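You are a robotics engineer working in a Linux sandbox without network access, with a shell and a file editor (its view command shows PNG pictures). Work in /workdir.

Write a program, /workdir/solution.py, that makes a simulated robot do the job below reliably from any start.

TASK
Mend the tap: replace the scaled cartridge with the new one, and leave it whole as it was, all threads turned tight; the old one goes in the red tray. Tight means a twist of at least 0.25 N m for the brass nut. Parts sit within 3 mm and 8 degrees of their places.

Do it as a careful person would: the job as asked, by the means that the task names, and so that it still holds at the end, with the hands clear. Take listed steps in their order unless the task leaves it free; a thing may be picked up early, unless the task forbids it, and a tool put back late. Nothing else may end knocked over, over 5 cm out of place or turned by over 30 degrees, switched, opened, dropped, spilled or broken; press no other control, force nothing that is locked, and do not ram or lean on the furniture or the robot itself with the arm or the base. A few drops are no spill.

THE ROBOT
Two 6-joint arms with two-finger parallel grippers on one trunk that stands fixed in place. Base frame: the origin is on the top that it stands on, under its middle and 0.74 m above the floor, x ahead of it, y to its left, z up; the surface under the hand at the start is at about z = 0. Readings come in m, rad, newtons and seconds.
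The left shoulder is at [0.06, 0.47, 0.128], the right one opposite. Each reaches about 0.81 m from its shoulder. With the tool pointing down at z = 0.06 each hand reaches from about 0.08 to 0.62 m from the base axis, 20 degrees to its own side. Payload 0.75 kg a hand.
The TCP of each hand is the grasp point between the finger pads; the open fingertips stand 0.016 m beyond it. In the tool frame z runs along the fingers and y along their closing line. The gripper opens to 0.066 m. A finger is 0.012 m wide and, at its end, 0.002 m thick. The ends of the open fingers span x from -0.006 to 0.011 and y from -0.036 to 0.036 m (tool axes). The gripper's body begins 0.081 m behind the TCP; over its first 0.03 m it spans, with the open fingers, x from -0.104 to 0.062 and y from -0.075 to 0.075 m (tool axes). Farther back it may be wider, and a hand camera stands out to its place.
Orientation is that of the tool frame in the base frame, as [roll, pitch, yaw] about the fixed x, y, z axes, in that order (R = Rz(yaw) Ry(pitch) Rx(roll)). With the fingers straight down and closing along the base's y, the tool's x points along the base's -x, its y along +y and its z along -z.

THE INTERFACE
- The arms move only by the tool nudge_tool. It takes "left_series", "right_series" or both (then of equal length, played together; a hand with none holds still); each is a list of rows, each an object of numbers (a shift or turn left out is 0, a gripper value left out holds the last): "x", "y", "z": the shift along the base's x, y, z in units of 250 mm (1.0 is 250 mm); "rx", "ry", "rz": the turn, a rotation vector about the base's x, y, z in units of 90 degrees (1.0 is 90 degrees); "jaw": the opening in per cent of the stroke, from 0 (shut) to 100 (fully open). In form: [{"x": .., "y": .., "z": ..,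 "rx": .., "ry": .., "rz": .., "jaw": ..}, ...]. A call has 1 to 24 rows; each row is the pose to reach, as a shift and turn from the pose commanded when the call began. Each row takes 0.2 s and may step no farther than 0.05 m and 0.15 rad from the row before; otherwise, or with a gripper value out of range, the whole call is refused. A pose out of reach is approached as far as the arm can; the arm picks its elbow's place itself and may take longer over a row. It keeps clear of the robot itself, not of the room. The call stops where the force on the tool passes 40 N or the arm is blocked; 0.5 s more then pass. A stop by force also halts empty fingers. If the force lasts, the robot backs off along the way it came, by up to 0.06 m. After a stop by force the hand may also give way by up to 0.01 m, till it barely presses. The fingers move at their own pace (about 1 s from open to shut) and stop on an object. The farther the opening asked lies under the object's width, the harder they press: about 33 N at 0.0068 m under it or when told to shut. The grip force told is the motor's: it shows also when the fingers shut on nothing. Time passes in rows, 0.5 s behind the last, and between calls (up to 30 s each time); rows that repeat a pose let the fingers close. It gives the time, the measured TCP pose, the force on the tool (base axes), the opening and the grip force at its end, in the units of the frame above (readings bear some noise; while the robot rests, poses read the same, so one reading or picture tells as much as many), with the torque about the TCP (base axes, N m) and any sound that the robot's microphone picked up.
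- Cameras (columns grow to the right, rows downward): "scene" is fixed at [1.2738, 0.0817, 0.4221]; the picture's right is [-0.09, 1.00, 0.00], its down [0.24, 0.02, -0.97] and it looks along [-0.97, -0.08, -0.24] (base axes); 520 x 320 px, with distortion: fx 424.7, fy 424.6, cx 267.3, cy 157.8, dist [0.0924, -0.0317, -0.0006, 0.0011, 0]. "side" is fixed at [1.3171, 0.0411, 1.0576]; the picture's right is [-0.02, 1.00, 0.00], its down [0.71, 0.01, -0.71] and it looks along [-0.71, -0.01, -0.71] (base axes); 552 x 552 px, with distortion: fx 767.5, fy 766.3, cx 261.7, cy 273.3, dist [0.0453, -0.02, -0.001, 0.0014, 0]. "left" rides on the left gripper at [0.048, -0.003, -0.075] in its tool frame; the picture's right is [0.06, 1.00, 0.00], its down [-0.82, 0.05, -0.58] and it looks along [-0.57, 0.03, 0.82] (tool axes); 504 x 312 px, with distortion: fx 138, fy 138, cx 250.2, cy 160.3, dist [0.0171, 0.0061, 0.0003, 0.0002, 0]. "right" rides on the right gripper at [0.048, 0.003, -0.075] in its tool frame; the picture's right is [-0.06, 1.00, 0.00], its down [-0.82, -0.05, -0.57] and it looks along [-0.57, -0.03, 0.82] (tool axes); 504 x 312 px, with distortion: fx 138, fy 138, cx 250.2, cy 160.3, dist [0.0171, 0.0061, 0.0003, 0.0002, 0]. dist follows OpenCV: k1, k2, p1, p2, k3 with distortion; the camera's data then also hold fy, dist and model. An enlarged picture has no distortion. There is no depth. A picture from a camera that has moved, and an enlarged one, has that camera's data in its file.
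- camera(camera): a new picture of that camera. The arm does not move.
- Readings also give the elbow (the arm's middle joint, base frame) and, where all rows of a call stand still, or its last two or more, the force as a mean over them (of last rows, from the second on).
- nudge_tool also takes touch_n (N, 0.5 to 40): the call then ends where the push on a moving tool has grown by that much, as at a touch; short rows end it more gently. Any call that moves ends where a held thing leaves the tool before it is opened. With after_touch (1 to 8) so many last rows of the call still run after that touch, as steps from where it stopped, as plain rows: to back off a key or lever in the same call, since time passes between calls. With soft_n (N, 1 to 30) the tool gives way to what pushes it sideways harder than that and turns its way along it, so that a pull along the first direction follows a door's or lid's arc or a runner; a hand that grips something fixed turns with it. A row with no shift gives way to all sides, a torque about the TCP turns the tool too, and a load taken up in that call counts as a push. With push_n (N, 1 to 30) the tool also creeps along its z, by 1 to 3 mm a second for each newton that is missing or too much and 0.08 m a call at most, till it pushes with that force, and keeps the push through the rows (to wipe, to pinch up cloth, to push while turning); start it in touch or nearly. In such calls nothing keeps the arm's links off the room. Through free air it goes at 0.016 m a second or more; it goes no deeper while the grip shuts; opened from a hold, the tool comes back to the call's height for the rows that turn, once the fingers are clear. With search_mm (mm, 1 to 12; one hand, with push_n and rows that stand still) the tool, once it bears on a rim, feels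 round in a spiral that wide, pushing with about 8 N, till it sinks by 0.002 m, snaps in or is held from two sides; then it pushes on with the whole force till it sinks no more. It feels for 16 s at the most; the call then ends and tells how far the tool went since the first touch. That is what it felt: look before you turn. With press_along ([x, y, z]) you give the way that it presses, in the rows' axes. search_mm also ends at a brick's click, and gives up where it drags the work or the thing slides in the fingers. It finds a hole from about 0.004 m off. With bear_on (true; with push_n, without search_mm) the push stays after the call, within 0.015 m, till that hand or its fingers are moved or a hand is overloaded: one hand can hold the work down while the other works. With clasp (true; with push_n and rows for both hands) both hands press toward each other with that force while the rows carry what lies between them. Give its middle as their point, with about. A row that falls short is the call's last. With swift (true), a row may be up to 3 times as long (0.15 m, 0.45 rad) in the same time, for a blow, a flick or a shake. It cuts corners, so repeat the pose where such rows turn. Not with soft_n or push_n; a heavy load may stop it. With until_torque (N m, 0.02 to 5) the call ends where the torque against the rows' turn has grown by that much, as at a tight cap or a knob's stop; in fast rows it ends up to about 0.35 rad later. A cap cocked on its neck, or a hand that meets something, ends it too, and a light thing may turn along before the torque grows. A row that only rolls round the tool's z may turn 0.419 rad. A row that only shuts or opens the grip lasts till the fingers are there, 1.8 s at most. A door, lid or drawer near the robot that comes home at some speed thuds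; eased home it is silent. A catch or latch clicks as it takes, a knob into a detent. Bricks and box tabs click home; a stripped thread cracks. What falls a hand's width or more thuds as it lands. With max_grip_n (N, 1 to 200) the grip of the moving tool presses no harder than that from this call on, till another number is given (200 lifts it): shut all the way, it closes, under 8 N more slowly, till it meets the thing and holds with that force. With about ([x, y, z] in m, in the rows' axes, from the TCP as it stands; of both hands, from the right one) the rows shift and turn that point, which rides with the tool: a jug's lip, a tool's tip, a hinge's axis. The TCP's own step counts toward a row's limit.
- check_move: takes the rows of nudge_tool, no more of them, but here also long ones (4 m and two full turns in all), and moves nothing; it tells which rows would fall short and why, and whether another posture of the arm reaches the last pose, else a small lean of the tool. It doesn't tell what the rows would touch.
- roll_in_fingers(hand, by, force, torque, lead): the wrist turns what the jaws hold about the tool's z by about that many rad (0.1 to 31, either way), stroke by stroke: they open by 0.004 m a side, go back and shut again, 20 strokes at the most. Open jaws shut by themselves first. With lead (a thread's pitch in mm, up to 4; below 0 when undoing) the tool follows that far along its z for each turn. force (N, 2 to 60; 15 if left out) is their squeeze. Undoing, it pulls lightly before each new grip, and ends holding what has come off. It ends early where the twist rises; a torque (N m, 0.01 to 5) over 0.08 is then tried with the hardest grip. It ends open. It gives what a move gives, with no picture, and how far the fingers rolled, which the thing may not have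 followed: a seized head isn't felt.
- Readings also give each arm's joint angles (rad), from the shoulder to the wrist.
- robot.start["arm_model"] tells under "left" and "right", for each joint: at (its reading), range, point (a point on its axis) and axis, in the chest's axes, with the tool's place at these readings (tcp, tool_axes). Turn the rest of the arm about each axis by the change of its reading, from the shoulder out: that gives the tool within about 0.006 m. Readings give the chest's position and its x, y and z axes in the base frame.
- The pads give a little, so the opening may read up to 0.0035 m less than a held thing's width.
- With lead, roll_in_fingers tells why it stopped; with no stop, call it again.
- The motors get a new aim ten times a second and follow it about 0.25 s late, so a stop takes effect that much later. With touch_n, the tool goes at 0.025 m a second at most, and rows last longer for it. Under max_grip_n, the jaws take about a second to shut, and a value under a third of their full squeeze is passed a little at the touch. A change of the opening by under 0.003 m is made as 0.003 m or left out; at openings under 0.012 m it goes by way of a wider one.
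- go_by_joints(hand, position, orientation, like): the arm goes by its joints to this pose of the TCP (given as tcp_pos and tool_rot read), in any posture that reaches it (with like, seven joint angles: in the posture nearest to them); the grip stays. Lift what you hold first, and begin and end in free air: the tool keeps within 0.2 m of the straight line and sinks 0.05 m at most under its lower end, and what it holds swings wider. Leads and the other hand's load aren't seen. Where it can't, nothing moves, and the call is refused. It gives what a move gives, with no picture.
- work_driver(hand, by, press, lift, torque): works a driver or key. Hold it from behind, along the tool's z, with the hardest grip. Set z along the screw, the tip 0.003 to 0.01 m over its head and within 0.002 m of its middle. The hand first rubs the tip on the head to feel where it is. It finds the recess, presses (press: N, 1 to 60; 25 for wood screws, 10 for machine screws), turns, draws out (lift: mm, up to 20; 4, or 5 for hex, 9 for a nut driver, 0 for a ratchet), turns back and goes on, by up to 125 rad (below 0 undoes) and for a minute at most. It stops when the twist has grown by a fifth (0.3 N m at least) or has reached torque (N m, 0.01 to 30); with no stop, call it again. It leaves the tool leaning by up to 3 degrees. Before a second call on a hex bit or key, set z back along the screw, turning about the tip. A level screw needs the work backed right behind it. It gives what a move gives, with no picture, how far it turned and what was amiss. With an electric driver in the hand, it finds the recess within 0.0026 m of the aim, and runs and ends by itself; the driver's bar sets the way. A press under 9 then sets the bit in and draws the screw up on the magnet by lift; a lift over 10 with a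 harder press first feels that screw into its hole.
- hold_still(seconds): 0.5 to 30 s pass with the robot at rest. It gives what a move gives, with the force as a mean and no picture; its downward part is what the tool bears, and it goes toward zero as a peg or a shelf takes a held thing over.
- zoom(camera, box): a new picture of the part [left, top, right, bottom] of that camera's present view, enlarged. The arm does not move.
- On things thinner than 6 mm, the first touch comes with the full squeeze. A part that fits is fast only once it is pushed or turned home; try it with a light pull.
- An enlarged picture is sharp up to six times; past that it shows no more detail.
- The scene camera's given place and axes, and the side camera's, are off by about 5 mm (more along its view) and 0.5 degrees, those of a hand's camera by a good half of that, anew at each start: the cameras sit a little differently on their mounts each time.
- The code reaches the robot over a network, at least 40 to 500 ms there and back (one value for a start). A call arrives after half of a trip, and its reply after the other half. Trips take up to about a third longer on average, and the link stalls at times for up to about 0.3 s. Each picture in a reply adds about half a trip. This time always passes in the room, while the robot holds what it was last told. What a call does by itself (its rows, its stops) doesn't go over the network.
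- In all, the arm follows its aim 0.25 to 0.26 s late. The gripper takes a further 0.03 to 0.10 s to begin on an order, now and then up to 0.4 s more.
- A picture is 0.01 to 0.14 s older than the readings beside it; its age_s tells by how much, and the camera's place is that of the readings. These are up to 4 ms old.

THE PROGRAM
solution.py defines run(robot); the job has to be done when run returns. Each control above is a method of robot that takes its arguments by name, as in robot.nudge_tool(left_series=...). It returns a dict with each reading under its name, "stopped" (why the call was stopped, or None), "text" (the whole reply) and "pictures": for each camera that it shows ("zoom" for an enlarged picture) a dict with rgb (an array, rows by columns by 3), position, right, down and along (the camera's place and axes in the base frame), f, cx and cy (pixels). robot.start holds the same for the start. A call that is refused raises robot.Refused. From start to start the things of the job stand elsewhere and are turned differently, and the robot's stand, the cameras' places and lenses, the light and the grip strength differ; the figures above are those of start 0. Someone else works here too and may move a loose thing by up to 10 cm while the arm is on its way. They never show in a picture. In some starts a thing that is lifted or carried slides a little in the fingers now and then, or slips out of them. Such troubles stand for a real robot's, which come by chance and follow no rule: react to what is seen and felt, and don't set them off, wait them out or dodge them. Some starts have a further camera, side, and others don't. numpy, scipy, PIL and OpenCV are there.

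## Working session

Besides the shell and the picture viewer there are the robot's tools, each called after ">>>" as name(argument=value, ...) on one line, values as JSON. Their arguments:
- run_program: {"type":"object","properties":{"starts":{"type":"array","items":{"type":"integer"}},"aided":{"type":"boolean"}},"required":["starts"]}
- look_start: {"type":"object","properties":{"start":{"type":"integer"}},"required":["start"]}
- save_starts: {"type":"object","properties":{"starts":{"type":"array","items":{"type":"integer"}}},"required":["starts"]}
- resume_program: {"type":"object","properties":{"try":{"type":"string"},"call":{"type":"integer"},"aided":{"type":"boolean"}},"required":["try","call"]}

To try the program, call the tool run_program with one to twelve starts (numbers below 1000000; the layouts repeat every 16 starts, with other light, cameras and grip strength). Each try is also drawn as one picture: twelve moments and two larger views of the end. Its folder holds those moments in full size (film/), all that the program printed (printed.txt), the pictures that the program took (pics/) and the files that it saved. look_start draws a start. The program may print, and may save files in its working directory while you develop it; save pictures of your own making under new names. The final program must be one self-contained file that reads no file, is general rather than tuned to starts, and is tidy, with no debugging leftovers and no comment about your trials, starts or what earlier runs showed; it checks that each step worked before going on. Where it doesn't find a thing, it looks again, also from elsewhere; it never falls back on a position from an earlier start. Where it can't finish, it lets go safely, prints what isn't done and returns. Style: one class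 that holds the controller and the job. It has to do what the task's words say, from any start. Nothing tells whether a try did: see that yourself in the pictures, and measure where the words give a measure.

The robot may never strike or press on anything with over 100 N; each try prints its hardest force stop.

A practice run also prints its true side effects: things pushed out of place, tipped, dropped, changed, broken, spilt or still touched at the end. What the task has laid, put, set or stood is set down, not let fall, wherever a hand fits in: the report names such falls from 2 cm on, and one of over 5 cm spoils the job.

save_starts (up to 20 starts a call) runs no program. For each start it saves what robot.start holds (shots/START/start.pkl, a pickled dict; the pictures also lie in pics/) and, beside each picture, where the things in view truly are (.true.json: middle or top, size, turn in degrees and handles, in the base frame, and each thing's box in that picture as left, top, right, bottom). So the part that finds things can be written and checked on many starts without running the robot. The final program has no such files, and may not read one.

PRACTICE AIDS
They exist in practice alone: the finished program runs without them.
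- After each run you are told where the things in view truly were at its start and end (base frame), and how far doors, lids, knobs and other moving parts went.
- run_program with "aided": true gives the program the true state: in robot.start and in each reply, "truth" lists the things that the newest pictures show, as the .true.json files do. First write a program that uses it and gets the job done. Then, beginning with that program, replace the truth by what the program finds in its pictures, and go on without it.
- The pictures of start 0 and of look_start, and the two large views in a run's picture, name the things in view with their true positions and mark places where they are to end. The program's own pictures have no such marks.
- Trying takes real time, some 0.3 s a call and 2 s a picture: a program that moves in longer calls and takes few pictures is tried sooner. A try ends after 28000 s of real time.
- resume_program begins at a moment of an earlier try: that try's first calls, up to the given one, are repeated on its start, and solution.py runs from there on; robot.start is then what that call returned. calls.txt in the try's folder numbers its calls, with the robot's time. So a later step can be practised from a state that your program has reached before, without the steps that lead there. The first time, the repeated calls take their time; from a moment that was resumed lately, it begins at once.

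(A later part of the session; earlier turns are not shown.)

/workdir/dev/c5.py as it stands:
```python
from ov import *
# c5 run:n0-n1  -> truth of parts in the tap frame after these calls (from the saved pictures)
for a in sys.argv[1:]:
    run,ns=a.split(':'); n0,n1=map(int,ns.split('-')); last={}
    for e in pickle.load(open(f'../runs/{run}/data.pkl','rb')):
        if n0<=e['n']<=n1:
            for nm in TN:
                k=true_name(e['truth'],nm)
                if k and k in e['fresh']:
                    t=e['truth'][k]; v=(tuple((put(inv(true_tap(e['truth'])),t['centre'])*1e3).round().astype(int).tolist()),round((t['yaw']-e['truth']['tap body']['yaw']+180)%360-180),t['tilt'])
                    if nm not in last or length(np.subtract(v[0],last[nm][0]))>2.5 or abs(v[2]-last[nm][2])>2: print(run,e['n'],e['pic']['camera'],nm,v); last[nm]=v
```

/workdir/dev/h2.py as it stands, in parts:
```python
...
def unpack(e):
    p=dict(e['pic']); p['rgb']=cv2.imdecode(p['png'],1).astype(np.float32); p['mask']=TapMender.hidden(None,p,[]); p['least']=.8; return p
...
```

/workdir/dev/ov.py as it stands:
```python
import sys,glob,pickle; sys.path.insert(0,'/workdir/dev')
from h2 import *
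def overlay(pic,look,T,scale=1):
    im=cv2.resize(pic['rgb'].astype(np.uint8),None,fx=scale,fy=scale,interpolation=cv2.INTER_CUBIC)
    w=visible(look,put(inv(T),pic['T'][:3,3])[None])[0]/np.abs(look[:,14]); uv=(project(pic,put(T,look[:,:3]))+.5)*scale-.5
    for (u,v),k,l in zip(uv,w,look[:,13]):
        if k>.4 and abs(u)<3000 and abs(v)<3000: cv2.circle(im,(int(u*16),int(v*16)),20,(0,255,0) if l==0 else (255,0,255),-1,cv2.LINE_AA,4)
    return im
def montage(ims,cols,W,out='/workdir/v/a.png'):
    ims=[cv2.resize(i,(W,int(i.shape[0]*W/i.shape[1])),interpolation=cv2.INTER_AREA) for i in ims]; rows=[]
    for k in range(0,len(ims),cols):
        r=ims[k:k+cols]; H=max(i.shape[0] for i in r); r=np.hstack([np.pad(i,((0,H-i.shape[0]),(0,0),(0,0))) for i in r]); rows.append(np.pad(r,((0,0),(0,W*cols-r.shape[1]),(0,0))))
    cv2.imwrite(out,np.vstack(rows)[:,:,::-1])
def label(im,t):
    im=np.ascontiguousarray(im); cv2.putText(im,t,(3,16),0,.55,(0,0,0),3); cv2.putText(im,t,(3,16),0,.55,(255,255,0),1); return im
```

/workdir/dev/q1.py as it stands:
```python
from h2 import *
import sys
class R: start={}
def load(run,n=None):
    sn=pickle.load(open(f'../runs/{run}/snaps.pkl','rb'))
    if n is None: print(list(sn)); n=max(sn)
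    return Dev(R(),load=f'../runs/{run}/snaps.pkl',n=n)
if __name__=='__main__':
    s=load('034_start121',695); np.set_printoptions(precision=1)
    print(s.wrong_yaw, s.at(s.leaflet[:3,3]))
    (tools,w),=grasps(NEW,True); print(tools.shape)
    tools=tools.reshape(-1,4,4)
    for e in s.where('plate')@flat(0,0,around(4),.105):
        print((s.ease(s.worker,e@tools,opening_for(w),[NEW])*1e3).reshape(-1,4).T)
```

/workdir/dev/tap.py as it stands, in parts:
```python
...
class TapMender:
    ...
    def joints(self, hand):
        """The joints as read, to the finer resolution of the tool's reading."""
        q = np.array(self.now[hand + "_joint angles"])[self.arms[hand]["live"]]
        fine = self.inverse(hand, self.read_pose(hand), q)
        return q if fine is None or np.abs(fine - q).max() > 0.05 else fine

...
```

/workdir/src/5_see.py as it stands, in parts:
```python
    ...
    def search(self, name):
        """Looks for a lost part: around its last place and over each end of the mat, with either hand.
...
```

>>> run_program(starts=[135,138,139,133,134,103,107,108,140,141], aided=true)

```text
start 135: the program ran to its end; ended at 883 s after 493 calls; force stops 0; side effects: none; picture: runs/036_start135/film.png
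truly, at the start (base frame, m): new cartridge middle [0.408, 0.084, 0.039], turned 116.0 degrees; cover dome middle [0.453, -0.092, 0.104], turned 135.0 degrees; tap lever middle [0.427, -0.066, 0.14], turned 135.0 degrees; red tray top [0.559, -0.233, 0.012], turned 135.0 degrees; tap leaflet middle [0.206, -0.199, 0.133], turned 135.0 degrees; tap body middle [0.433, -0.072, 0.054], turned 135.0 degrees; blue work mat middle [0.445, -0.078, 0.004], turned 135.0 degrees; red tray middle [0.559, -0.233, 0.018], turned 135.0 degrees
truly, at the end (base frame, m): new cartridge middle [0.454, -0.092, 0.105], turned 135.0 degrees; cover dome middle [0.455, -0.091, 0.104], turned 165.0 degrees; tap lever middle [0.429, -0.065, 0.14], turned 134.0 degrees; scaled cartridge middle [0.555, -0.239, 0.043], turned 106.0 degrees; red tray top [0.559, -0.233, 0.012], turned 135.0 degrees; tap leaflet middle [0.206, -0.199, 0.133], turned 135.0 degrees; charcoal towel middle [0.089, -0.709, 0.408], its own corners [[0.239, -0.838, 0.268], [-0.034, -0.573, 0.265], [-0.056, -0.581, 0.271], [0.202, -0.849, 0.265]], 9% lying open; tap body middle [0.434, -0.072, 0.054], turned 135.0 degrees; yellow t-shirt middle [0.348, -0.652, 0.036], its own corners (two of the hem, then the upper outer ends) [[0.398, -0.581, 0.006], [0.357, -0.649, 0.005], [0.244, -0.616, 0.005], [0.441, -0.664, 0.005]], the middle of its top edge [0.265, -0.696, 0.006], 20% lying open; washing tub middle [0.342, -0.645, 0.043], turned 135.0 degrees; red tray middle [0.559, -0.233, 0.018], turned 135.0 degrees
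the new cartridge sits too high
The tap is mended.
[493 883s] end; cpu 39 s

start 138: the program ran to its end; ended at 628 s after 402 calls; force stops 0; side effects: none; picture: runs/036_start138/film.png
truly, at the start (base frame, m): new cartridge middle [0.331, 0.025, 0.039], turned -37.0 degrees; cover dome middle [0.453, -0.092, 0.104], turned 135.0 degrees; tap lever middle [0.427, -0.066, 0.14], turned 135.0 degrees; red tray top [0.559, -0.233, 0.012], turned 135.0 degrees; tap leaflet middle [0.206, -0.248, 0.133], turned 131.0 degrees; tap body middle [0.433, -0.072, 0.054], turned 135.0 degrees; blue work mat middle [0.445, -0.078, 0.004], turned 135.0 degrees; red tray middle [0.559, -0.233, 0.018], turned 135.0 degrees
truly, at the end (base frame, m): new cartridge middle [0.452, -0.095, 0.105], turned -47.0 degrees; cover dome middle [0.452, -0.095, 0.104], turned 134.0 degrees; tap lever middle [0.427, -0.068, 0.14], turned 132.0 degrees; scaled cartridge middle [0.553, -0.238, 0.043], turned 104.0 degrees; red tray top [0.559, -0.234, 0.012], turned 135.0 degrees; tap leaflet middle [0.206, -0.248, 0.133], turned 131.0 degrees; charcoal towel middle [0.089, -0.709, 0.408], its own corners [[0.239, -0.838, 0.268], [-0.034, -0.573, 0.265], [-0.056, -0.581, 0.271], [0.202, -0.849, 0.265]], 9% lying open; yellow t-shirt middle [0.348, -0.652, 0.036], its own corners (two of the hem, then the upper outer ends) [[0.398, -0.581, 0.006], [0.357, -0.649, 0.005], [0.244, -0.616, 0.005], [0.441, -0.664, 0.005]], the middle of its top edge [0.265, -0.696, 0.006], 20% lying open; tap body middle [0.432, -0.075, 0.054], turned 133.0 degrees; washing tub middle [0.342, -0.645, 0.043], turned 135.0 degrees; red tray middle [0.559, -0.234, 0.018], turned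 135.0 degrees
The tap is mended.
[402 628s] end; cpu 33 s

start 139: the program ran to its end; ended at 897 s after 453 calls; force stops 0; side effects: none; picture: runs/036_start139/film.png
truly, at the start (base frame, m): new cartridge middle [0.448, 0.07, 0.039], turned 86.0 degrees; cover dome middle [0.453, -0.092, 0.104], turned 135.0 degrees; tap lever middle [0.427, -0.066, 0.14], turned 135.0 degrees; red tray top [0.559, -0.233, 0.012], turned 135.0 degrees; tap leaflet middle [0.189, -0.217, 0.133], turned 136.0 degrees; tap body middle [0.433, -0.072, 0.054], turned 135.0 degrees; blue work mat middle [0.445, -0.078, 0.004], turned 135.0 degrees; red tray middle [0.559, -0.233, 0.018], turned 135.0 degrees
truly, at the end (base frame, m): new cartridge middle [0.229, 0.013, 0.039], turned 78.0 degrees; cover dome middle [0.453, -0.092, 0.104], turned 135.0 degrees; tap lever middle [0.444, -0.361, 0.018], turned -119.0 degrees; scaled cartridge middle [0.453, -0.092, 0.105], turned 135.0 degrees; red tray top [0.559, -0.233, 0.012], turned 135.0 degrees; tap leaflet middle [0.182, -0.223, 0.133], turned 133.0 degrees; yellow t-shirt middle [0.348, -0.652, 0.036], its own corners (two of the hem, then the upper outer ends) [[0.398, -0.581, 0.006], [0.357, -0.649, 0.005], [0.244, -0.616, 0.005], [0.441, -0.664, 0.005]], the middle of its top edge [0.265, -0.696, 0.006], 20% lying open; washing tub middle [0.342, -0.645, 0.043], turned 135.0 degrees; tap body middle [0.433, -0.072, 0.054], turned 135.0 degrees; red tray middle [0.559, -0.233, 0.018], turned 135.0 degrees
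the lever isn't where it was
the lever isn't where it was
the lever isn't where it was
the lever isn't where it was
the lever isn't where it was
the lever isn't where it was
the lever isn't where it was
the lever isn't where it was
the lever isn't where it was
the lever isn't where it was
the lever isn't where it was
the lever isn't where it was
the lever isn't where it was
the lever isn't where it was
the lever isn't where it was
Stopped: it went amiss too often. Not done: take the lever off, take the dome off, take the nut off, put the old cartridge in the tray, fit the new ca
[453 897s] end; cpu 137 s

start 133: the program ran to its end; ended at 584 s after 375 calls; force stops 0; side effects: none; picture: runs/036_start133/film.png
truly, at the start (base frame, m): new cartridge middle [0.356, 0.052, 0.039], turned 97.0 degrees; cover dome middle [0.262, -0.099, 0.104], turned 45.0 degrees; tap lever middle [0.287, -0.073, 0.14], turned 45.0 degrees; red tray top [0.12, -0.205, 0.012], turned 45.0 degrees; tap body middle [0.281, -0.079, 0.054], turned 45.0 degrees; blue work mat middle [0.276, -0.092, 0.004], turned 45.0 degrees; folded t-shirt middle [0.361, 0.675, 0.036], turned 46.0 degrees; red tray middle [0.12, -0.205, 0.018], turned 45.0 degrees; folded t-shirt middle [0.365, 0.667, 0.015], turned 44.0 degrees; pile board middle [0.366, 0.666, 0.003], turned 45.0 degrees; tap leaflet middle [0.226, 0.195, 0.133], turned 49.0 degrees
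truly, at the end (base frame, m): new cartridge middle [0.264, -0.098, 0.105], turned 46.0 degrees; cover dome middle [0.264, -0.099, 0.104], turned 47.0 degrees; tap lever middle [0.288, -0.073, 0.14], turned 47.0 degrees; scaled cartridge middle [0.125, -0.21, 0.043], turned 75.0 degrees; red tray top [0.12, -0.205, 0.012], turned 45.0 degrees; tap leaflet middle [0.226, 0.195, 0.133], turned 49.0 degrees; red tray middle [0.12, -0.205, 0.018], turned 45.0 degrees; tap body middle [0.283, -0.079, 0.054], turned 46.0 degrees; blue work mat middle [0.276, -0.092, 0.004], turned 45.0 degrees; folded t-shirt middle [0.361, 0.675, 0.036], turned 46.0 degrees
The tap is mended.
[375 584s] end; cpu 32 s

start 134: the program ran to its end; ended at 566 s after 340 calls; force stops 0; side effects: none; picture: runs/036_start134/film.png
truly, at the start (base frame, m): new cartridge middle [0.426, 0.054, 0.039], turned 103.0 degrees; cover dome middle [0.262, -0.099, 0.104], turned 45.0 degrees; tap lever middle [0.287, -0.073, 0.14], turned 45.0 degrees; red tray top [0.12, -0.205, 0.012], turned 45.0 degrees; folded t-shirt middle [0.361, 0.675, 0.036], turned 46.0 degrees; tap body middle [0.281, -0.079, 0.054], turned 45.0 degrees; folded t-shirt middle [0.365, 0.667, 0.015], turned 44.0 degrees; red tray middle [0.12, -0.205, 0.018], turned 45.0 degrees; pile board middle [0.366, 0.666, 0.003], turned 45.0 degrees; blue work mat middle [0.276, -0.092, 0.004], turned 45.0 degrees; tap leaflet middle [0.21, 0.204, 0.133], turned 36.0 degrees
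truly, at the end (base frame, m): new cartridge middle [0.263, -0.098, 0.105], turned -135.0 degrees; cover dome middle [0.238, -0.234, 0.024], turned 15.0 degrees; brass nut middle [0.262, -0.098, 0.106], turned -61.0 degrees; tap lever middle [0.214, -0.309, 0.026], turned -15.0 degrees; scaled cartridge middle [0.122, -0.211, 0.043], turned 75.0 degrees; red tray top [0.12, -0.205, 0.012], turned 45.0 degrees; tap leaflet middle [0.21, 0.204, 0.133], turned 36.0 degrees; red tray middle [0.12, -0.205, 0.018], turned 45.0 degrees; tap body middle [0.282, -0.078, 0.054], turned 45.0 degrees; blue work mat middle [0.276, -0.092, 0.004], turned 45.0 degrees; folded t-shirt middle [0.361, 0.675, 0.036], turned 46.0 degrees
the new cartridge sits too high
the nut isn't where it was
the arm fell short
the arm fell short
the arm fell short
the arm fell short
the arm fell short
the arm fell short
the arm fell short
the arm fell short
the arm fell short
the arm fell short
the arm fell short
the arm fell short
the arm fell short
the arm fell short
the arm fell short
Stopped: it went amiss too often. Not done: tighten the nut, put the dome on, put the lever on, press the lever home, take the hands away.
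[340 566s] end; cpu 36 s

start 103: the program ran to its end; ended at 758 s after 489 calls; force stops 0; side effects: none; picture: runs/036_start103/film.png
truly, at the start (base frame, m): new cartridge middle [0.408, 0.084, 0.039], turned 116.0 degrees; cover dome middle [0.453, -0.092, 0.104], turned 135.0 degrees; tap lever middle [0.427, -0.066, 0.14], turned 135.0 degrees; red tray top [0.559, -0.233, 0.012], turned 135.0 degrees; tap leaflet middle [0.205, -0.201, 0.133], turned 135.0 degrees; tap body middle [0.433, -0.072, 0.054], turned 135.0 degrees; blue work mat middle [0.445, -0.078, 0.004], turned 135.0 degrees; red tray middle [0.559, -0.233, 0.018], turned 135.0 degrees
truly, at the end (base frame, m): new cartridge middle [0.453, -0.093, 0.105], turned 135.0 degrees; cover dome middle [0.454, -0.092, 0.104], turned 135.0 degrees; tap lever middle [0.427, -0.066, 0.14], turned 135.0 degrees; scaled cartridge middle [0.555, -0.24, 0.043], turned 105.0 degrees; red tray top [0.559, -0.233, 0.012], turned 135.0 degrees; tap leaflet middle [0.205, -0.201, 0.133], turned 135.0 degrees; charcoal towel middle [0.089, -0.709, 0.408], its own corners [[0.239, -0.838, 0.268], [-0.034, -0.573, 0.265], [-0.056, -0.581, 0.271], [0.202, -0.849, 0.265]], 9% lying open; tap body middle [0.433, -0.072, 0.054], turned 135.0 degrees; yellow t-shirt middle [0.348, -0.652, 0.036], its own corners (two of the hem, then the upper outer ends) [[0.398, -0.581, 0.006], [0.357, -0.649, 0.005], [0.244, -0.616, 0.005], [0.441, -0.664, 0.005]], the middle of its top edge [0.265, -0.696, 0.006], 20% lying open; washing tub middle [0.342, -0.645, 0.043], turned 135.0 degrees; red tray middle [0.559, -0.233, 0.018], turned 135.0 degrees
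the new cartridge sits too high
the lever isn't where it was
The tap is mended.
[489 758s] end; cpu 46 s

start 107: the program ran to its end; ended at 764 s after 495 calls; force stops 0; side effects: none; picture: runs/036_start107/film.png
truly, at the start (base frame, m): new cartridge middle [0.448, 0.07, 0.039], turned 86.0 degrees; cover dome middle [0.453, -0.092, 0.104], turned 135.0 degrees; tap lever middle [0.427, -0.066, 0.14], turned 135.0 degrees; red tray top [0.559, -0.233, 0.012], turned 135.0 degrees; tap leaflet middle [0.189, -0.217, 0.133], turned 136.0 degrees; tap body middle [0.433, -0.072, 0.054], turned 135.0 degrees; blue work mat middle [0.445, -0.078, 0.004], turned 135.0 degrees; red tray middle [0.559, -0.233, 0.018], turned 135.0 degrees
truly, at the end (base frame, m): new cartridge middle [0.453, -0.092, 0.105], turned 135.0 degrees; cover dome middle [0.453, -0.092, 0.104], turned 105.0 degrees; tap lever middle [0.427, -0.066, 0.14], turned 135.0 degrees; scaled cartridge middle [0.55, -0.242, 0.043], turned 105.0 degrees; red tray top [0.559, -0.233, 0.012], turned 135.0 degrees; tap leaflet middle [0.189, -0.217, 0.133], turned 136.0 degrees; yellow t-shirt middle [0.348, -0.652, 0.036], its own corners (two of the hem, then the upper outer ends) [[0.398, -0.581, 0.006], [0.357, -0.649, 0.005], [0.244, -0.616, 0.005], [0.441, -0.664, 0.005]], the middle of its top edge [0.265, -0.696, 0.006], 20% lying open; washing tub middle [0.342, -0.645, 0.043], turned 135.0 degrees; tap body middle [0.433, -0.072, 0.054], turned 135.0 degrees; red tray middle [0.559, -0.233, 0.018], turned 135.0 degrees
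the new cartridge sits too high
the nut isn't where it was
The tap is mended.
[495 764s] end; cpu 45 s

start 108: the program ran to its end; ended at 785 s after 506 calls; force stops 0; side effects: none; picture: runs/036_start108/film.png
truly, at the start (base frame, m): new cartridge middle [0.331, 0.147, 0.039], turned 65.0 degrees; cover dome middle [0.453, -0.092, 0.104], turned 135.0 degrees; tap lever middle [0.427, -0.066, 0.14], turned 135.0 degrees; red tray top [0.559, -0.233, 0.012], turned 135.0 degrees; tap leaflet middle [0.196, -0.211, 0.133], turned 140.0 degrees; tap body middle [0.433, -0.072, 0.054], turned 135.0 degrees; blue work mat middle [0.445, -0.078, 0.004], turned 135.0 degrees; red tray middle [0.559, -0.233, 0.018], turned 135.0 degrees
truly, at the end (base frame, m): new cartridge middle [0.453, -0.094, 0.105], turned -46.0 degrees; cover dome middle [0.453, -0.094, 0.104], turned 134.0 degrees; tap lever middle [0.428, -0.067, 0.14], turned 133.0 degrees; scaled cartridge middle [0.553, -0.24, 0.043], turned 104.0 degrees; red tray top [0.559, -0.233, 0.012], turned 135.0 degrees; tap leaflet middle [0.196, -0.211, 0.133], turned 140.0 degrees; charcoal towel middle [0.089, -0.709, 0.408], its own corners [[0.239, -0.838, 0.268], [-0.033, -0.573, 0.265], [-0.055, -0.581, 0.271], [0.202, -0.849, 0.265]], 9% lying open; yellow t-shirt middle [0.348, -0.652, 0.036], its own corners (two of the hem, then the upper outer ends) [[0.398, -0.581, 0.006], [0.357, -0.649, 0.005], [0.244, -0.616, 0.005], [0.441, -0.664, 0.005]], the middle of its top edge [0.265, -0.696, 0.006], 20% lying open; tap body middle [0.433, -0.074, 0.054], turned 134.0 degrees; washing tub middle [0.342, -0.645, 0.043], turned 135.0 degrees; red tray middle [0.559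, -0.233, 0.018], turned 135.0 degrees
the new cartridge sits too high
The tap is mended.
[506 785s] end; cpu 39 s

start 140: the program ran to its end; ended at 797 s after 475 calls; force stops 0; side effects: none; picture: runs/036_start140/film.png
truly, at the start (base frame, m): new cartridge middle [0.331, 0.147, 0.039], turned 65.0 degrees; cover dome middle [0.453, -0.092, 0.104], turned 135.0 degrees; tap lever middle [0.427, -0.066, 0.14], turned 135.0 degrees; red tray top [0.559, -0.233, 0.012], turned 135.0 degrees; tap leaflet middle [0.201, -0.207, 0.133], turned 141.0 degrees; tap body middle [0.433, -0.072, 0.054], turned 135.0 degrees; blue work mat middle [0.445, -0.078, 0.004], turned 135.0 degrees; red tray middle [0.559, -0.233, 0.018], turned 135.0 degrees
truly, at the end (base frame, m): new cartridge middle [0.451, -0.095, 0.105], turned -46.0 degrees; cover dome middle [0.452, -0.096, 0.104], turned 139.0 degrees; tap lever middle [0.427, -0.068, 0.14], turned 132.0 degrees; scaled cartridge middle [0.553, -0.241, 0.043], turned 104.0 degrees; red tray top [0.559, -0.233, 0.012], turned 135.0 degrees; tap leaflet middle [0.201, -0.207, 0.133], turned 141.0 degrees; tap body middle [0.432, -0.075, 0.054], turned 134.0 degrees; yellow t-shirt middle [0.348, -0.652, 0.036], its own corners (two of the hem, then the upper outer ends) [[0.398, -0.581, 0.006], [0.357, -0.649, 0.005], [0.244, -0.616, 0.005], [0.441, -0.664, 0.005]], the middle of its top edge [0.265, -0.696, 0.006], 20% lying open; washing tub middle [0.342, -0.645, 0.043], turned 135.0 degrees; red tray middle [0.559, -0.233, 0.018], turned 135.0 degrees
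the new cartridge sits too high
the new cartridge is to be taken another way
The tap is mended.
[475 796s] end; cpu 38 s

start 141: the program ran to its end; ended at 623 s after 413 calls; force stops 0; side effects: none; picture: runs/036_start141/film.png
truly, at the start (base frame, m): new cartridge middle [0.344, 0.043, 0.039], turned -31.0 degrees; cover dome middle [0.453, -0.092, 0.104], turned 135.0 degrees; tap lever middle [0.427, -0.066, 0.14], turned 135.0 degrees; red tray top [0.559, -0.233, 0.012], turned 135.0 degrees; tap leaflet middle [0.298, -0.248, 0.133], turned 135.0 degrees; tap body middle [0.433, -0.072, 0.054], turned 135.0 degrees; blue work mat middle [0.445, -0.078, 0.004], turned 135.0 degrees
truly, at the end (base frame, m): new cartridge middle [0.452, -0.096, 0.105], turned -48.0 degrees; cover dome middle [0.452, -0.097, 0.104], turned 103.0 degrees; tap lever middle [0.428, -0.069, 0.14], turned 130.0 degrees; scaled cartridge middle [0.554, -0.24, 0.043], turned 103.0 degrees; red tray top [0.559, -0.233, 0.012], turned 135.0 degrees; tap leaflet middle [0.298, -0.248, 0.133], turned 135.0 degrees; charcoal towel middle [0.089, -0.709, 0.408], its own corners [[0.239, -0.838, 0.268], [-0.034, -0.573, 0.265], [-0.055, -0.581, 0.27], [0.202, -0.849, 0.265]], 9% lying open; yellow t-shirt middle [0.348, -0.652, 0.036], its own corners (two of the hem, then the upper outer ends) [[0.398, -0.581, 0.006], [0.357, -0.649, 0.005], [0.244, -0.616, 0.005], [0.441, -0.664, 0.005]], the middle of its top edge [0.265, -0.696, 0.006], 20% lying open; washing tub middle [0.342, -0.645, 0.043], turned 135.0 degrees; tap body middle [0.433, -0.076, 0.054], turned 132.0 degrees; red tray middle [0.559, -0.233, 0.018], turned 135.0 degrees
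The tap is mended.
[413 623s] end; cpu 45 s
```

```bash
cd /workdir/runs; sed -n '/===== take_off lever/,$p' 036_start139/full.txt | head -45 | cut -c1-190; echo ......; sed -n '/===== put_on nut/,$p' 036_start134/full.txt | head -50 | cut -c1-260
```

```text
[63 120s] ===== take_off lever
[72 135s] seen lever 0.70 rise -0.1 tilt 2/0 err [ 0.2  0.5 -0.2] yaw 0
[79 144s] TEXT nudge_tool ['heard: pop']
[79 144s] closed on lever r [ -0.2   0.9 142.2] tilt [ 6. -6.] hd 135 F [0.5, 1.5, 0.2] Mz 0.05 w 0.0444
[82 146s] hold lever [0.7, 0.81, 0.78, 0.78] d [-7.2 -8.5] -27.7 tilt 28/2 err [-1.4 -5.3 -6.2] yaw 8
[86 160s] reg BAD [0. 0. 0.] [(0, 0), (0, 0), (0, 3)]
[87 160s] hold lever [0.73, 0.76] d [-0.5  0.5] -0.0 tilt 90/72 err [ 7.5 -1.3  1.1]
[88 162s] let go lever tilt 91 r [-182.2  154.4   32.3] tilt [-52.4  -2.7] hd -104 F [-12.9, -4.8, 26.2] Mz 1.48 w 0.0444
[92 169s] search lever [-189  171   20]
[99 183s] suspects: truth [-184  197   18] tilt 90 rank 0 off 29 
[108 196s] examine lever 0.78 spot [-181  168   20] tilt 91/90 err [ 1.1 -2.6  0.5]
[112 209s] locate lever [0.63] [-182  176   18] tilt 91/90 err [ 1.3 -2.2 -2.4]
[115 211s] locate lever [0.55]
the lever isn't where it was; trying again
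[115 211s] search lever [-182  176   18]
[123 231s] suspects: truth [-184  197   18] tilt 90 rank 3 off 8 
[132 244s] examine lever 0.79 spot [-181  162   20] tilt 89/90 err [ 1.5 -2.4  0.4]
[136 257s] locate lever [0.64] [-182  176   18] tilt 90/90 err [ 1.9 -1.8 -2. ]
[139 259s] locate lever [0.53]
the lever isn't where it was; trying again
[139 259s] search lever [-182  176   18]
[147 279s] suspects: truth [-184  197   18] tilt 90 rank 0 off 35 
[156 292s] examine lever 0.78 spot [-181  162   20] tilt 90/90 err [ 1.6 -2.3  0.6]
[160 305s] locate lever [0.63] [-182  175   18] tilt 90/90 err [ 2.  -1.7 -2.5]
[163 308s] locate lever [0.53]
the lever isn't where it was; trying again
[163 308s] search lever [-182  175   18]
[171 328s] suspects: truth [-184  197   18] tilt 90 rank 0 off 32 
[180 341s] examine lever 0.78 spot [-181  165   20] tilt 90/90 err [ 1.4 -2.7  0.8]
[184 354s] locate lever [0.65] [-182  176   19] tilt 90/90 err [ 1.9 -2.1 -1.6]
[187 356s] locate lever [0.54]
the lever isn't where it was; trying again
[187 356s] search lever [-182  176   19]
[195 376s] suspects: truth [-184  197   18] tilt 90 rank 0 off 29 
[204 389s] examine lever 0.78 spot [-181  168   20] tilt 90/90 err [ 1.6 -2.3  0.6]
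[208 402s] locate lever [0.65] [-182  176   19] tilt 90/90 err [ 2.  -1.8 -1.6]
[211 405s] locate lever [0.53]
the lever isn't where it was; trying again
[211 405s] search lever [-182  176   19]
[219 425s] suspects: truth [-184  197   18] tilt 90 rank 0 off 32 
[228 438s] examine lever 0.78 spot [-181  165   20] tilt 89/90 err [ 1.5 -2.6  0.7]
[232 450s] locate lever [0.64] [-182  176   19] tilt 90/90 err [ 1.8 -2.3 -1.6]
[235 453s] locate lever [0.52]
the lever isn't where it was; trying again
[235 453s] search lever [-182  176   19]
......
[247 418s] ===== put_on nut
[253 428s] locate nut [0.03]
the nut isn't where it was; trying again
[253 428s] search nut [126  76  18]
[260 445s] suspects: truth [180  22  18] tilt 0 rank 0 off 1 
[269 460s] examine nut 0.89 spot [180  23  28] tilt 0/0 err [ 0.7  0.1 -0.1]
[272 470s] locate nut [0.86] [181  21  18] tilt 0/0 err [0.7 0.  0.4]
[275 472s] locate nut [0.85] [180  22  19] tilt 0/0 err [ 0.4 -0.1  0.8]
[279 479s] closed on nut r [178.5  21.3  28.1] tilt [8.1 1.9] hd 14 F [-0.1, -2.4, 0.3] Mz -0.01 w 0.0484
[281 480s] hold nut [0.89, 0.89] d [ 0.3 -0.7] 0.1 tilt 0/1 err [ 0.5 -0.8  1.3]
[285 491s] hold nut [0.93, 0.93] d [ 0.1 -0.1] -0.0 tilt 0/0 err [ 0.4 -0.4  1.5]
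[290 496s] hold nut [0.91, 0.9] d [-0.1  0.3] -0.0 tilt 0/0 err [-0.1 -1.   0.6]
[299 512s] lowered nut high 0.8 calls 9 r [ -1.   -0.3 116.1] tilt [7.9 2.3] hd 15 F [-0.9, 0.0, -2.0] Mz -0.02 w 0.0484
[299 512s] let go nut tilt 0 r [ -1.   -0.3 116.1] tilt [7.9 2.3] hd 15 F [-0.9, 0.0, -2.0] Mz -0.02 w 0.0484
[305 517s] seen nut 0.78 rise 5.0 tilt 2/0 err [0.  1.  1.4]
[305 517s] ===== tighten_nut
[309 527s] TEXT nudge_tool ['right hand out of reach, approached as far as the arm can: row 14 (row 14: joint 6 at its end (1 is at the shoulder); short by 0.002 m and 0']
the arm fell short; trying again
[311 529s] TEXT nudge_tool ['right hand out of reach, approached as far as the arm can: row 2 (row 2: joint 6 at its end (1 is at the shoulder); short by 0.004 m and 0.0']
the arm fell short; trying again
[313 531s] TEXT nudge_tool ['right hand out of reach, approached as far as the arm can: row 2 (row 2: joint 6 at its end (1 is at the shoulder); short by 0.003 m and 0.0']
the arm fell short; trying again
[315 533s] TEXT nudge_tool ['right hand out of reach, approached as far as the arm can: row 3 (row 3: joint 6 at its end (1 is at the shoulder); short by 0.005 m and 0.0']
the arm fell short; trying again
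[317 535s] TEXT nudge_tool ['right hand out of reach, approached as far as the arm can: row 3 (row 3: joint 6 at its end (1 is at the shoulder); short by 0.006 m and 0.0']
the arm fell short; trying again
[319 537s] TEXT nudge_tool ['right hand out of reach, approached as far as the arm can: row 2 (row 2: joint 6 at its end (1 is at the shoulder); short by 0.003 m and 0.0']
the arm fell short; trying again
[321 539s] TEXT nudge_tool ['right hand out of reach, approached as far as the arm can: row 2 (row 2: joint 6 at its end (1 is at the shoulder); short by 0.004 m and 0.0']
the arm fell short; trying again
[323 541s] TEXT nudge_tool ['right hand out of reach, approached as far as the arm can: row 2 (row 2: joint 6 at its end (1 is at the shoulder); short by 0.004 m and 0.0']
the arm fell short; trying again
[325 543s] TEXT nudge_tool ['right hand out of reach, approached as far as the arm can: row 2 (row 2: joint 6 at its end (1 is at the shoulder); short by 0.005 m and 0.0']
the arm fell short; trying again
[327 545s] TEXT nudge_tool ['right hand out of reach, approached as far as the arm can: row 2 (row 2: joint 6 at its end (1 is at the shoulder); short by 0.005 m and 0.0']
the arm fell short; trying again
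[329 547s] TEXT nudge_tool ['right hand out of reach, approached as far as the arm can: row 2 (row 2: joint 6 at its end (1 is at the shoulder); short by 0.006 m and 0.0']
the arm fell short; trying again
[331 549s] TEXT nudge_tool ['right hand out of reach, approached as far as the arm can: row 2 (row 2: joint 6 at its end (1 is at the shoulder); short by 0.006 m and 0.0']
the arm fell short; trying again
[333 551s] TEXT nudge_tool ['right hand out of reach, approached as far as the arm can: row 2 (row 2: joint 6 at its end (1 is at the shoulder); short by 0.006 m and 0.0']
the arm fell short; trying again
[335 553s] TEXT nudge_tool ['right hand out of reach, approached as far as the arm can: row 2 (row 2: joint 6 at its end (1 is at the shoulder); short by 0.007 m and 0.0']
the arm fell short; trying again
[337 555s] TEXT nudge_tool ['right hand out of reach, approached as far as the arm can: row 2 (row 2: joint 6 at its end (1 is at the shoulder); short by 0.005 m and 0.0']
the arm fell short; trying again
Stopped: it went amiss too often. Not done: tighten the nut, put the dome on, put the lever on, press the lever home, take the hands away.
```

```bash
cd /workdir/dev; export OMP_NUM_THREADS=1 OPENBLAS_NUM_THREADS=1; cat > q6.py <<'E'
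from q1 import *
np.set_printoptions(precision=3)
sn=pickle.load(open('../runs/036_start134/snaps.pkl','rb')); print(list(sn))
for n in list(sn)[-20:-10]:
    s=load('036_start134',n); print(n,s.now['right_joint angles'],s.joints('right'),s.tied); 
    if 'reach' in s.now['text']: print(s.now['text'][:600])
E
python3 q6.py; cat c6.py; python3 c6.py 036_start134:296-314; sed -n 296,316p ../runs/036_start134/calls.txt; python3 - <<'E'
import pickle
st=pickle.load(open('/workdir/shots/5/start.pkl','rb')); print(st['arm_model']['right']['range'])
E
```

```text
[0, 12, 37, 62, 88, 153, 179, 217, 249, 253, 307, 310, 312, 314, 316, 318, 320, 322, 324, 326, 328, 330, 332, 334, 336, 338]
179 [1.351, -0.22, 0.0, 2.238, -0.016, 1.1, 0.087] [ 1.349 -0.22   2.238 -0.015  1.1    0.086] True
217 [1.176, -0.087, 0.0, 1.934, -0.23, 0.869, 0.539] [ 1.176 -0.088  1.933 -0.228  0.87   0.539] True
249 [1.077, 0.216, 0.0, 1.499, 0.002, 1.398, -1.234] [ 1.076  0.216  1.499  0.001  1.397 -1.233] True
253 [1.15, 0.857, 0.0, 0.747, -0.016, 1.52, -0.11] [ 1.15   0.858  0.746 -0.016  1.52  -0.11 ] True
307 [1.086, 0.127, 0.0, 1.684, -0.016, 1.171, 0.075] [ 1.086  0.127  1.684 -0.016  1.17   0.075] True
310 [1.08, 0.237, 0.0, 1.541, -0.01, 1.342, 3.06] [ 1.079  0.238  1.54  -0.01   1.343  3.058] True
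312 [1.079, 0.237, 0.0, 1.541, -0.01, 1.342, 3.061] [ 1.078  0.238  1.538 -0.011  1.345  3.062] True
314 [1.077, 0.236, 0.0, 1.541, -0.01, 1.344, 3.063] [ 1.077  0.237  1.54  -0.011  1.343  3.063] True
316 [1.07, 0.236, 0.0, 1.539, -0.002, 1.344, 3.063] [ 1.07   0.237  1.539 -0.002  1.344  3.062] True
318 [1.066, 0.236, 0.0, 1.539, -0.002, 1.344, 3.06] [ 1.067  0.236  1.539 -0.002  1.345  3.059] True
from ov import *
for a in sys.argv[1:]:
    run,ns=a.split(':'); n0,n1=map(int,ns.split('-')); D=pickle.load(open(f'../runs/{run}/data.pkl','rb')); P=flat(*min(D,key=lambda e:abs(e['n']-n0))['state'][AT['plate']])
    for l in pickle.load(open(f'../runs/{run}/log.pkl','rb')):
        if n0<=l[0]<=n1 and l[1] not in('camera','zoom'):
            T=inv(P)@l[4]; print(run[4:],l[0],l[1][:5],'%.1f'%l[2],T[:3,3]*1e3,np.degrees(T[:2,2]),'hd %.0f'%np.degrees(np.arctan2(-T[1,0],-T[0,0])),l[5],l[6])
start134 296 nudge 506.6 [ -1.5  -0.4 124.7] [7.8 2.3] hd 15 0.0484 [0.9, 0.6, 0.1]
start134 297 nudge 508.3 [ -0.8  -0.2 118.7] [7.9 2.3] hd 15 0.0484 [0.9, 0.6, 0.8]
start134 298 nudge 510.0 [ -1.1  -0.3 116. ] [7.9 2.3] hd 15 0.0484 [-1.5, -2.9, 13.3]
start134 299 nudge 511.5 [ -1.   -0.3 116.1] [7.9 2.3] hd 15 0.0484 [-0.9, 0.0, -2.0]
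start134 300 nudge 513.0 [ -1.1   0.  116.2] [7.9 2.2] hd 15 0.0484 [-0.2, -1.4, -2.4]
start134 301 nudge 514.1 [ -1.1  -0.1 116.5] [7.9 2.2] hd 15 0.0644 [-0.5, -2.1, 0.1]
start134 302 nudge 516.0 [ -4.6  -0.8 148.1] [7.9 2.2] hd 15 0.0644 [0.9, 2.5, 0.9]
start134 303 nudge 517.0 [ -4.4  -0.8 148.1] [8.  2.3] hd 15 0.0644 [1.1, 2.7, 1.1]
start134 308 nudge 523.2 [ -1.3   0.1 145.2] [3.6 1. ] hd -82 0.0644 [-1.9, -3.6, -1.3]
start134 309 nudge 526.7 [  1.3  -0.4 143.1] [0.2 0.2] hd -156 0.0644 [0.2, 0.7, -1.1]
start134 310 go_by 527.6 [  1.5  -0.9 143.2] [0.2 0.2] hd -156 0.0644 [-0.9, -0.5, -0.5]
start134 311 nudge 528.7 [  1.8  -1.1 143.5] [0.2 0.2] hd -156 0.0644 [0.8, 1.8, 0.0]
start134 312 go_by 529.6 [  1.8  -1.3 143.6] [0.2 0.2] hd -156 0.0644 [-0.1, 0.2, -0.8]
start134 313 nudge 530.7 [  1.8  -1.7 143.7] [0.2 0.2] hd -156 0.0644 [1.4, 3.1, 0.3]
start134 314 go_by 531.6 [  1.8  -1.8 143.7] [0.2 0.2] hd -156 0.0644 [-0.7, -0.8, -0.8]
296 506.6 s nudge_tool
297 508.3 s nudge_tool
298 510.0 s nudge_tool
299 511.5 s nudge_tool
300 513.0 s nudge_tool
301 514.1 s nudge_tool
302 516.0 s nudge_tool
303 517.0 s nudge_tool
304 517.1 s camera
305 517.5 s zoom
306 517.9 s camera
307 518.1 s camera
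308 523.2 s nudge_tool
309 526.7 s nudge_tool
310 527.6 s go_by_joints
311 528.7 s nudge_tool
312 529.6 s go_by_joints
313 530.7 s nudge_tool
314 531.6 s go_by_joints
315 533.0 s nudge_tool
316 533.9 s go_by_joints
[[-3.05433, 3.05433], [-1.81514, 1.22173], [0.0, 0.0], [0.03491, 3.10669], [-3.05433, 3.05433], [-1.8326, 2.19911], [-3.05433, 3.05433]]
```

```bash
cd /workdir/dev; export OMP_NUM_THREADS=1 OPENBLAS_NUM_THREADS=1; cat ov.py; cat hv.py | head -30; grep -h "locate" ../runs/03[0-6]_*/full.txt | grep -v "=====" | python3 -c "
import sys,re,collections
ok=collections.defaultdict(list); bad=[]
for l in sys.stdin:
    m=re.search(r'locate (\D+) \[([\d., ]*)\](.*)',l)
    if not m or not m[2]: continue
    sc=max(map(float,m[2].split(',')))
    (ok[m[1]] if m[3].strip() else bad).append(sc if m[3].strip() else (sc,m[1][:3]))
for k,v in ok.items(): print(k,len(v),sorted(v)[:12])
print(sorted(bad))"
```

```text
import sys,glob,pickle; sys.path.insert(0,'/workdir/dev')
from h2 import *
def overlay(pic,look,T,scale=1):
    im=cv2.resize(pic['rgb'].astype(np.uint8),None,fx=scale,fy=scale,interpolation=cv2.INTER_CUBIC)
    w=visible(look,put(inv(T),pic['T'][:3,3])[None])[0]/np.abs(look[:,14]); uv=(project(pic,put(T,look[:,:3]))+.5)*scale-.5
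    for (u,v),k,l in zip(uv,w,look[:,13]):
        if k>.4 and abs(u)<3000 and abs(v)<3000: cv2.circle(im,(int(u*16),int(v*16)),20,(0,255,0) if l==0 else (255,0,255),-1,cv2.LINE_AA,4)
    return im
def montage(ims,cols,W,out='/workdir/v/a.png'):
    ims=[cv2.resize(i,(W,int(i.shape[0]*W/i.shape[1])),interpolation=cv2.INTER_AREA) for i in ims]; rows=[]
    for k in range(0,len(ims),cols):
        r=ims[k:k+cols]; H=max(i.shape[0] for i in r); r=np.hstack([np.pad(i,((0,H-i.shape[0]),(0,0),(0,0))) for i in r]); rows.append(np.pad(r,((0,0),(0,W*cols-r.shape[1]),(0,0))))
    cv2.imwrite(out,np.vstack(rows)[:,:,::-1])
def label(im,t):
    im=np.ascontiguousarray(im); cv2.putText(im,t,(3,16),0,.55,(0,0,0),3); cv2.putText(im,t,(3,16),0,.55,(255,255,0),1); return im
from ov import *
import p1
b,T=p1.setup(2)
b.loose[NEW]=T@flat(.231,.082,0,.008)
tool=T@down(np.array([.231,.082,.030]),0,np.radians(40))
t=time.time(); h=b.hover(tool,b.top_of(NEW)+.012,.034); print(time.time()-t,(inv(tool)@h)[:3,3]*1e3, b.clearance(put(tool,hand_points(.05)),overhang=True).min())
for name in ('lever','dome','nut',OLD):
    for g,w in grasps(name,True):
        for tl in g.reshape(-1,4,4)[::7]:
            tool=b.pose_of(name)@tl
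            if b.ease(b.hand,tool[None],opening_for(w),[name])[0]>0:
                d=(inv(tool)@b.hover(tool,b.top_of(name)+.015,JAW))[:3,3]*1e3
                print(name,d.round(),end='; ')
    print(); b.on_tap.pop(name)
lever 170 [0.56, 0.57, 0.6, 0.6, 0.61, 0.62, 0.62, 0.62, 0.63, 0.63, 0.63, 0.63]
dome 134 [0.56, 0.59, 0.69, 0.69, 0.71, 0.72, 0.73, 0.73, 0.73, 0.74, 0.74, 0.74]
nut 133 [0.75, 0.77, 0.78, 0.79, 0.79, 0.8, 0.8, 0.81, 0.81, 0.81, 0.81, 0.82]
old cartridge 49 [0.61, 0.62, 0.62, 0.63, 0.64, 0.65, 0.67, 0.67, 0.68, 0.68, 0.68, 0.69]
new cartridge 226 [0.63, 0.64, 0.64, 0.64, 0.65, 0.65, 0.65, 0.66, 0.66, 0.66, 0.68, 0.69]
[(0.0, 'lev'), (0.01, 'dom'), (0.02, 'new'), (0.03, 'new'), (0.03, 'nut'), (0.04, 'nut'), (0.07, 'new'), (0.08, 'nut'), (0.16, 'lev'), (0.19, 'nut'), (0.26, 'lev'), (0.3, 'lev'), (0.33, 'lev'), (0.5, 'lev'), (0.5, 'lev'), (0.51, 'lev'), (0.51, 'lev'), (0.52, 'lev'), (0.52, 'lev'), (0.52, 'lev'), (0.53, 'lev'), (0.53, 'lev'), (0.53, 'lev'), (0.54, 'lev'), (0.54, 'lev'), (0.54, 'lev'), (0.55, 'lev'), (0.55, 'lev')]
```

```bash
cd /workdir/dev; export OMP_NUM_THREADS=1 OPENBLAS_NUM_THREADS=1; cat > q7.py <<'E'
from ov import *
D=pickle.load(open('../runs/036_start139/data.pkl','rb')); ims=[]
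for i,e in enumerate(D):
    if 70<=e['n']<=88 and e['tag'].startswith('hold') or e['n'] in(74,75,112,115,114):
        p=unpack(e); nxt=D[i+1]
        if e['held']: im=overlay(p,LOOKS['lever'],p['tool']@nxt['hold'])
        elif 'lever' in e['loose']: im=overlay(p,LOOKS['lever'],e['loose']['lever'])
        else: im=p['rgb'].astype(np.uint8)
        ims.append(label(im,f"{e['n']} {e['tag']}"))
montage(ims,3,504)
E
python3 q7.py; python3 c6.py 036_start139:72-92; python3 c5.py 036_start139:72-95
```

```text
start139 73 nudge 136.9 [ -4.2   4.  174.5] [ 6.1 -6.1] hd 135 0.0661 [3.7, 3.3, 2.0]
start139 75 nudge 138.0 [ -5.    3.8 174.3] [ 5.8 -6.1] hd 135 0.0609 [-0.2, -0.4, -1.0]
start139 76 nudge 139.8 [ -0.2   1.1 143.1] [ 6.  -5.8] hd 135 0.0609 [-3.1, -2.5, -1.3]
start139 77 nudge 141.2 [ -0.    0.7 143.7] [ 6.1 -5.9] hd 135 0.0609 [1.1, 0.1, 0.1]
start139 78 nudge 142.5 [ -0.6   0.1 142.5] [ 5.9 -6.2] hd 135 0.0609 [3.7, 3.5, 1.3]
start139 79 nudge 144.2 [ -0.4   0.6 142.2] [ 6. -6.] hd 135 0.0444 [0.5, 1.5, 0.2]
start139 80 nudge 146.0 [ -1.8   1.2 159.4] [ 6.  -5.7] hd 135 0.0444 [-4.1, -3.8, -2.4]
start139 83 nudge 152.3 [-85.4  58.  163.6] [-19.8   2.2] hd 160 0.0444 [5.3, 3.8, -0.2]
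start139 84 nudge 156.0 [-182.6  158.1  189.3] [-52.   -1.9] hd -106 0.0444 [3.3, 3.7, -0.7]
start139 85 nudge 159.8 [-182.3  156.1   31.9] [-52.2  -2. ] hd -105 0.0444 [0.5, 0.8, 2.2]
start139 88 nudge 162.1 [-182.6  154.    32.3] [-52.4  -2.7] hd -104 0.0444 [-12.9, -4.8, 26.2]
start139 89 nudge 163.6 [-182.7  154.    32.5] [-52.4  -2.7] hd -104 0.0444 [-1.5, -1.2, 3.9]
start139 90 nudge 165.0 [-183.9  155.1   36.7] [-52.5  -2.4] hd -104 0.0586 [-4.6, -4.9, 10.7]
start139 91 nudge 168.0 [-84.7 120.3 111.1] [-52.4  -2.4] hd -104 0.0606 [0.2, -0.3, -0.6]
start139 92 nudge 168.8 [-84.7 120.3 111.2] [-52.4  -2.4] hd -104 0.0655 [-0.8, -1.0, -0.1]
036_start139 72 scene lever ((36, 0, 140), 0, 0)
036_start139 72 scene dome ((0, 0, 104), 0, 0)
036_start139 72 scene new cartridge ((232, 84, 39), -57, 0)
036_start139 81 right lever ((36, -2, 156), -5, 2)
036_start139 86 right lever ((-192, 193, 31), 100, 72)
```

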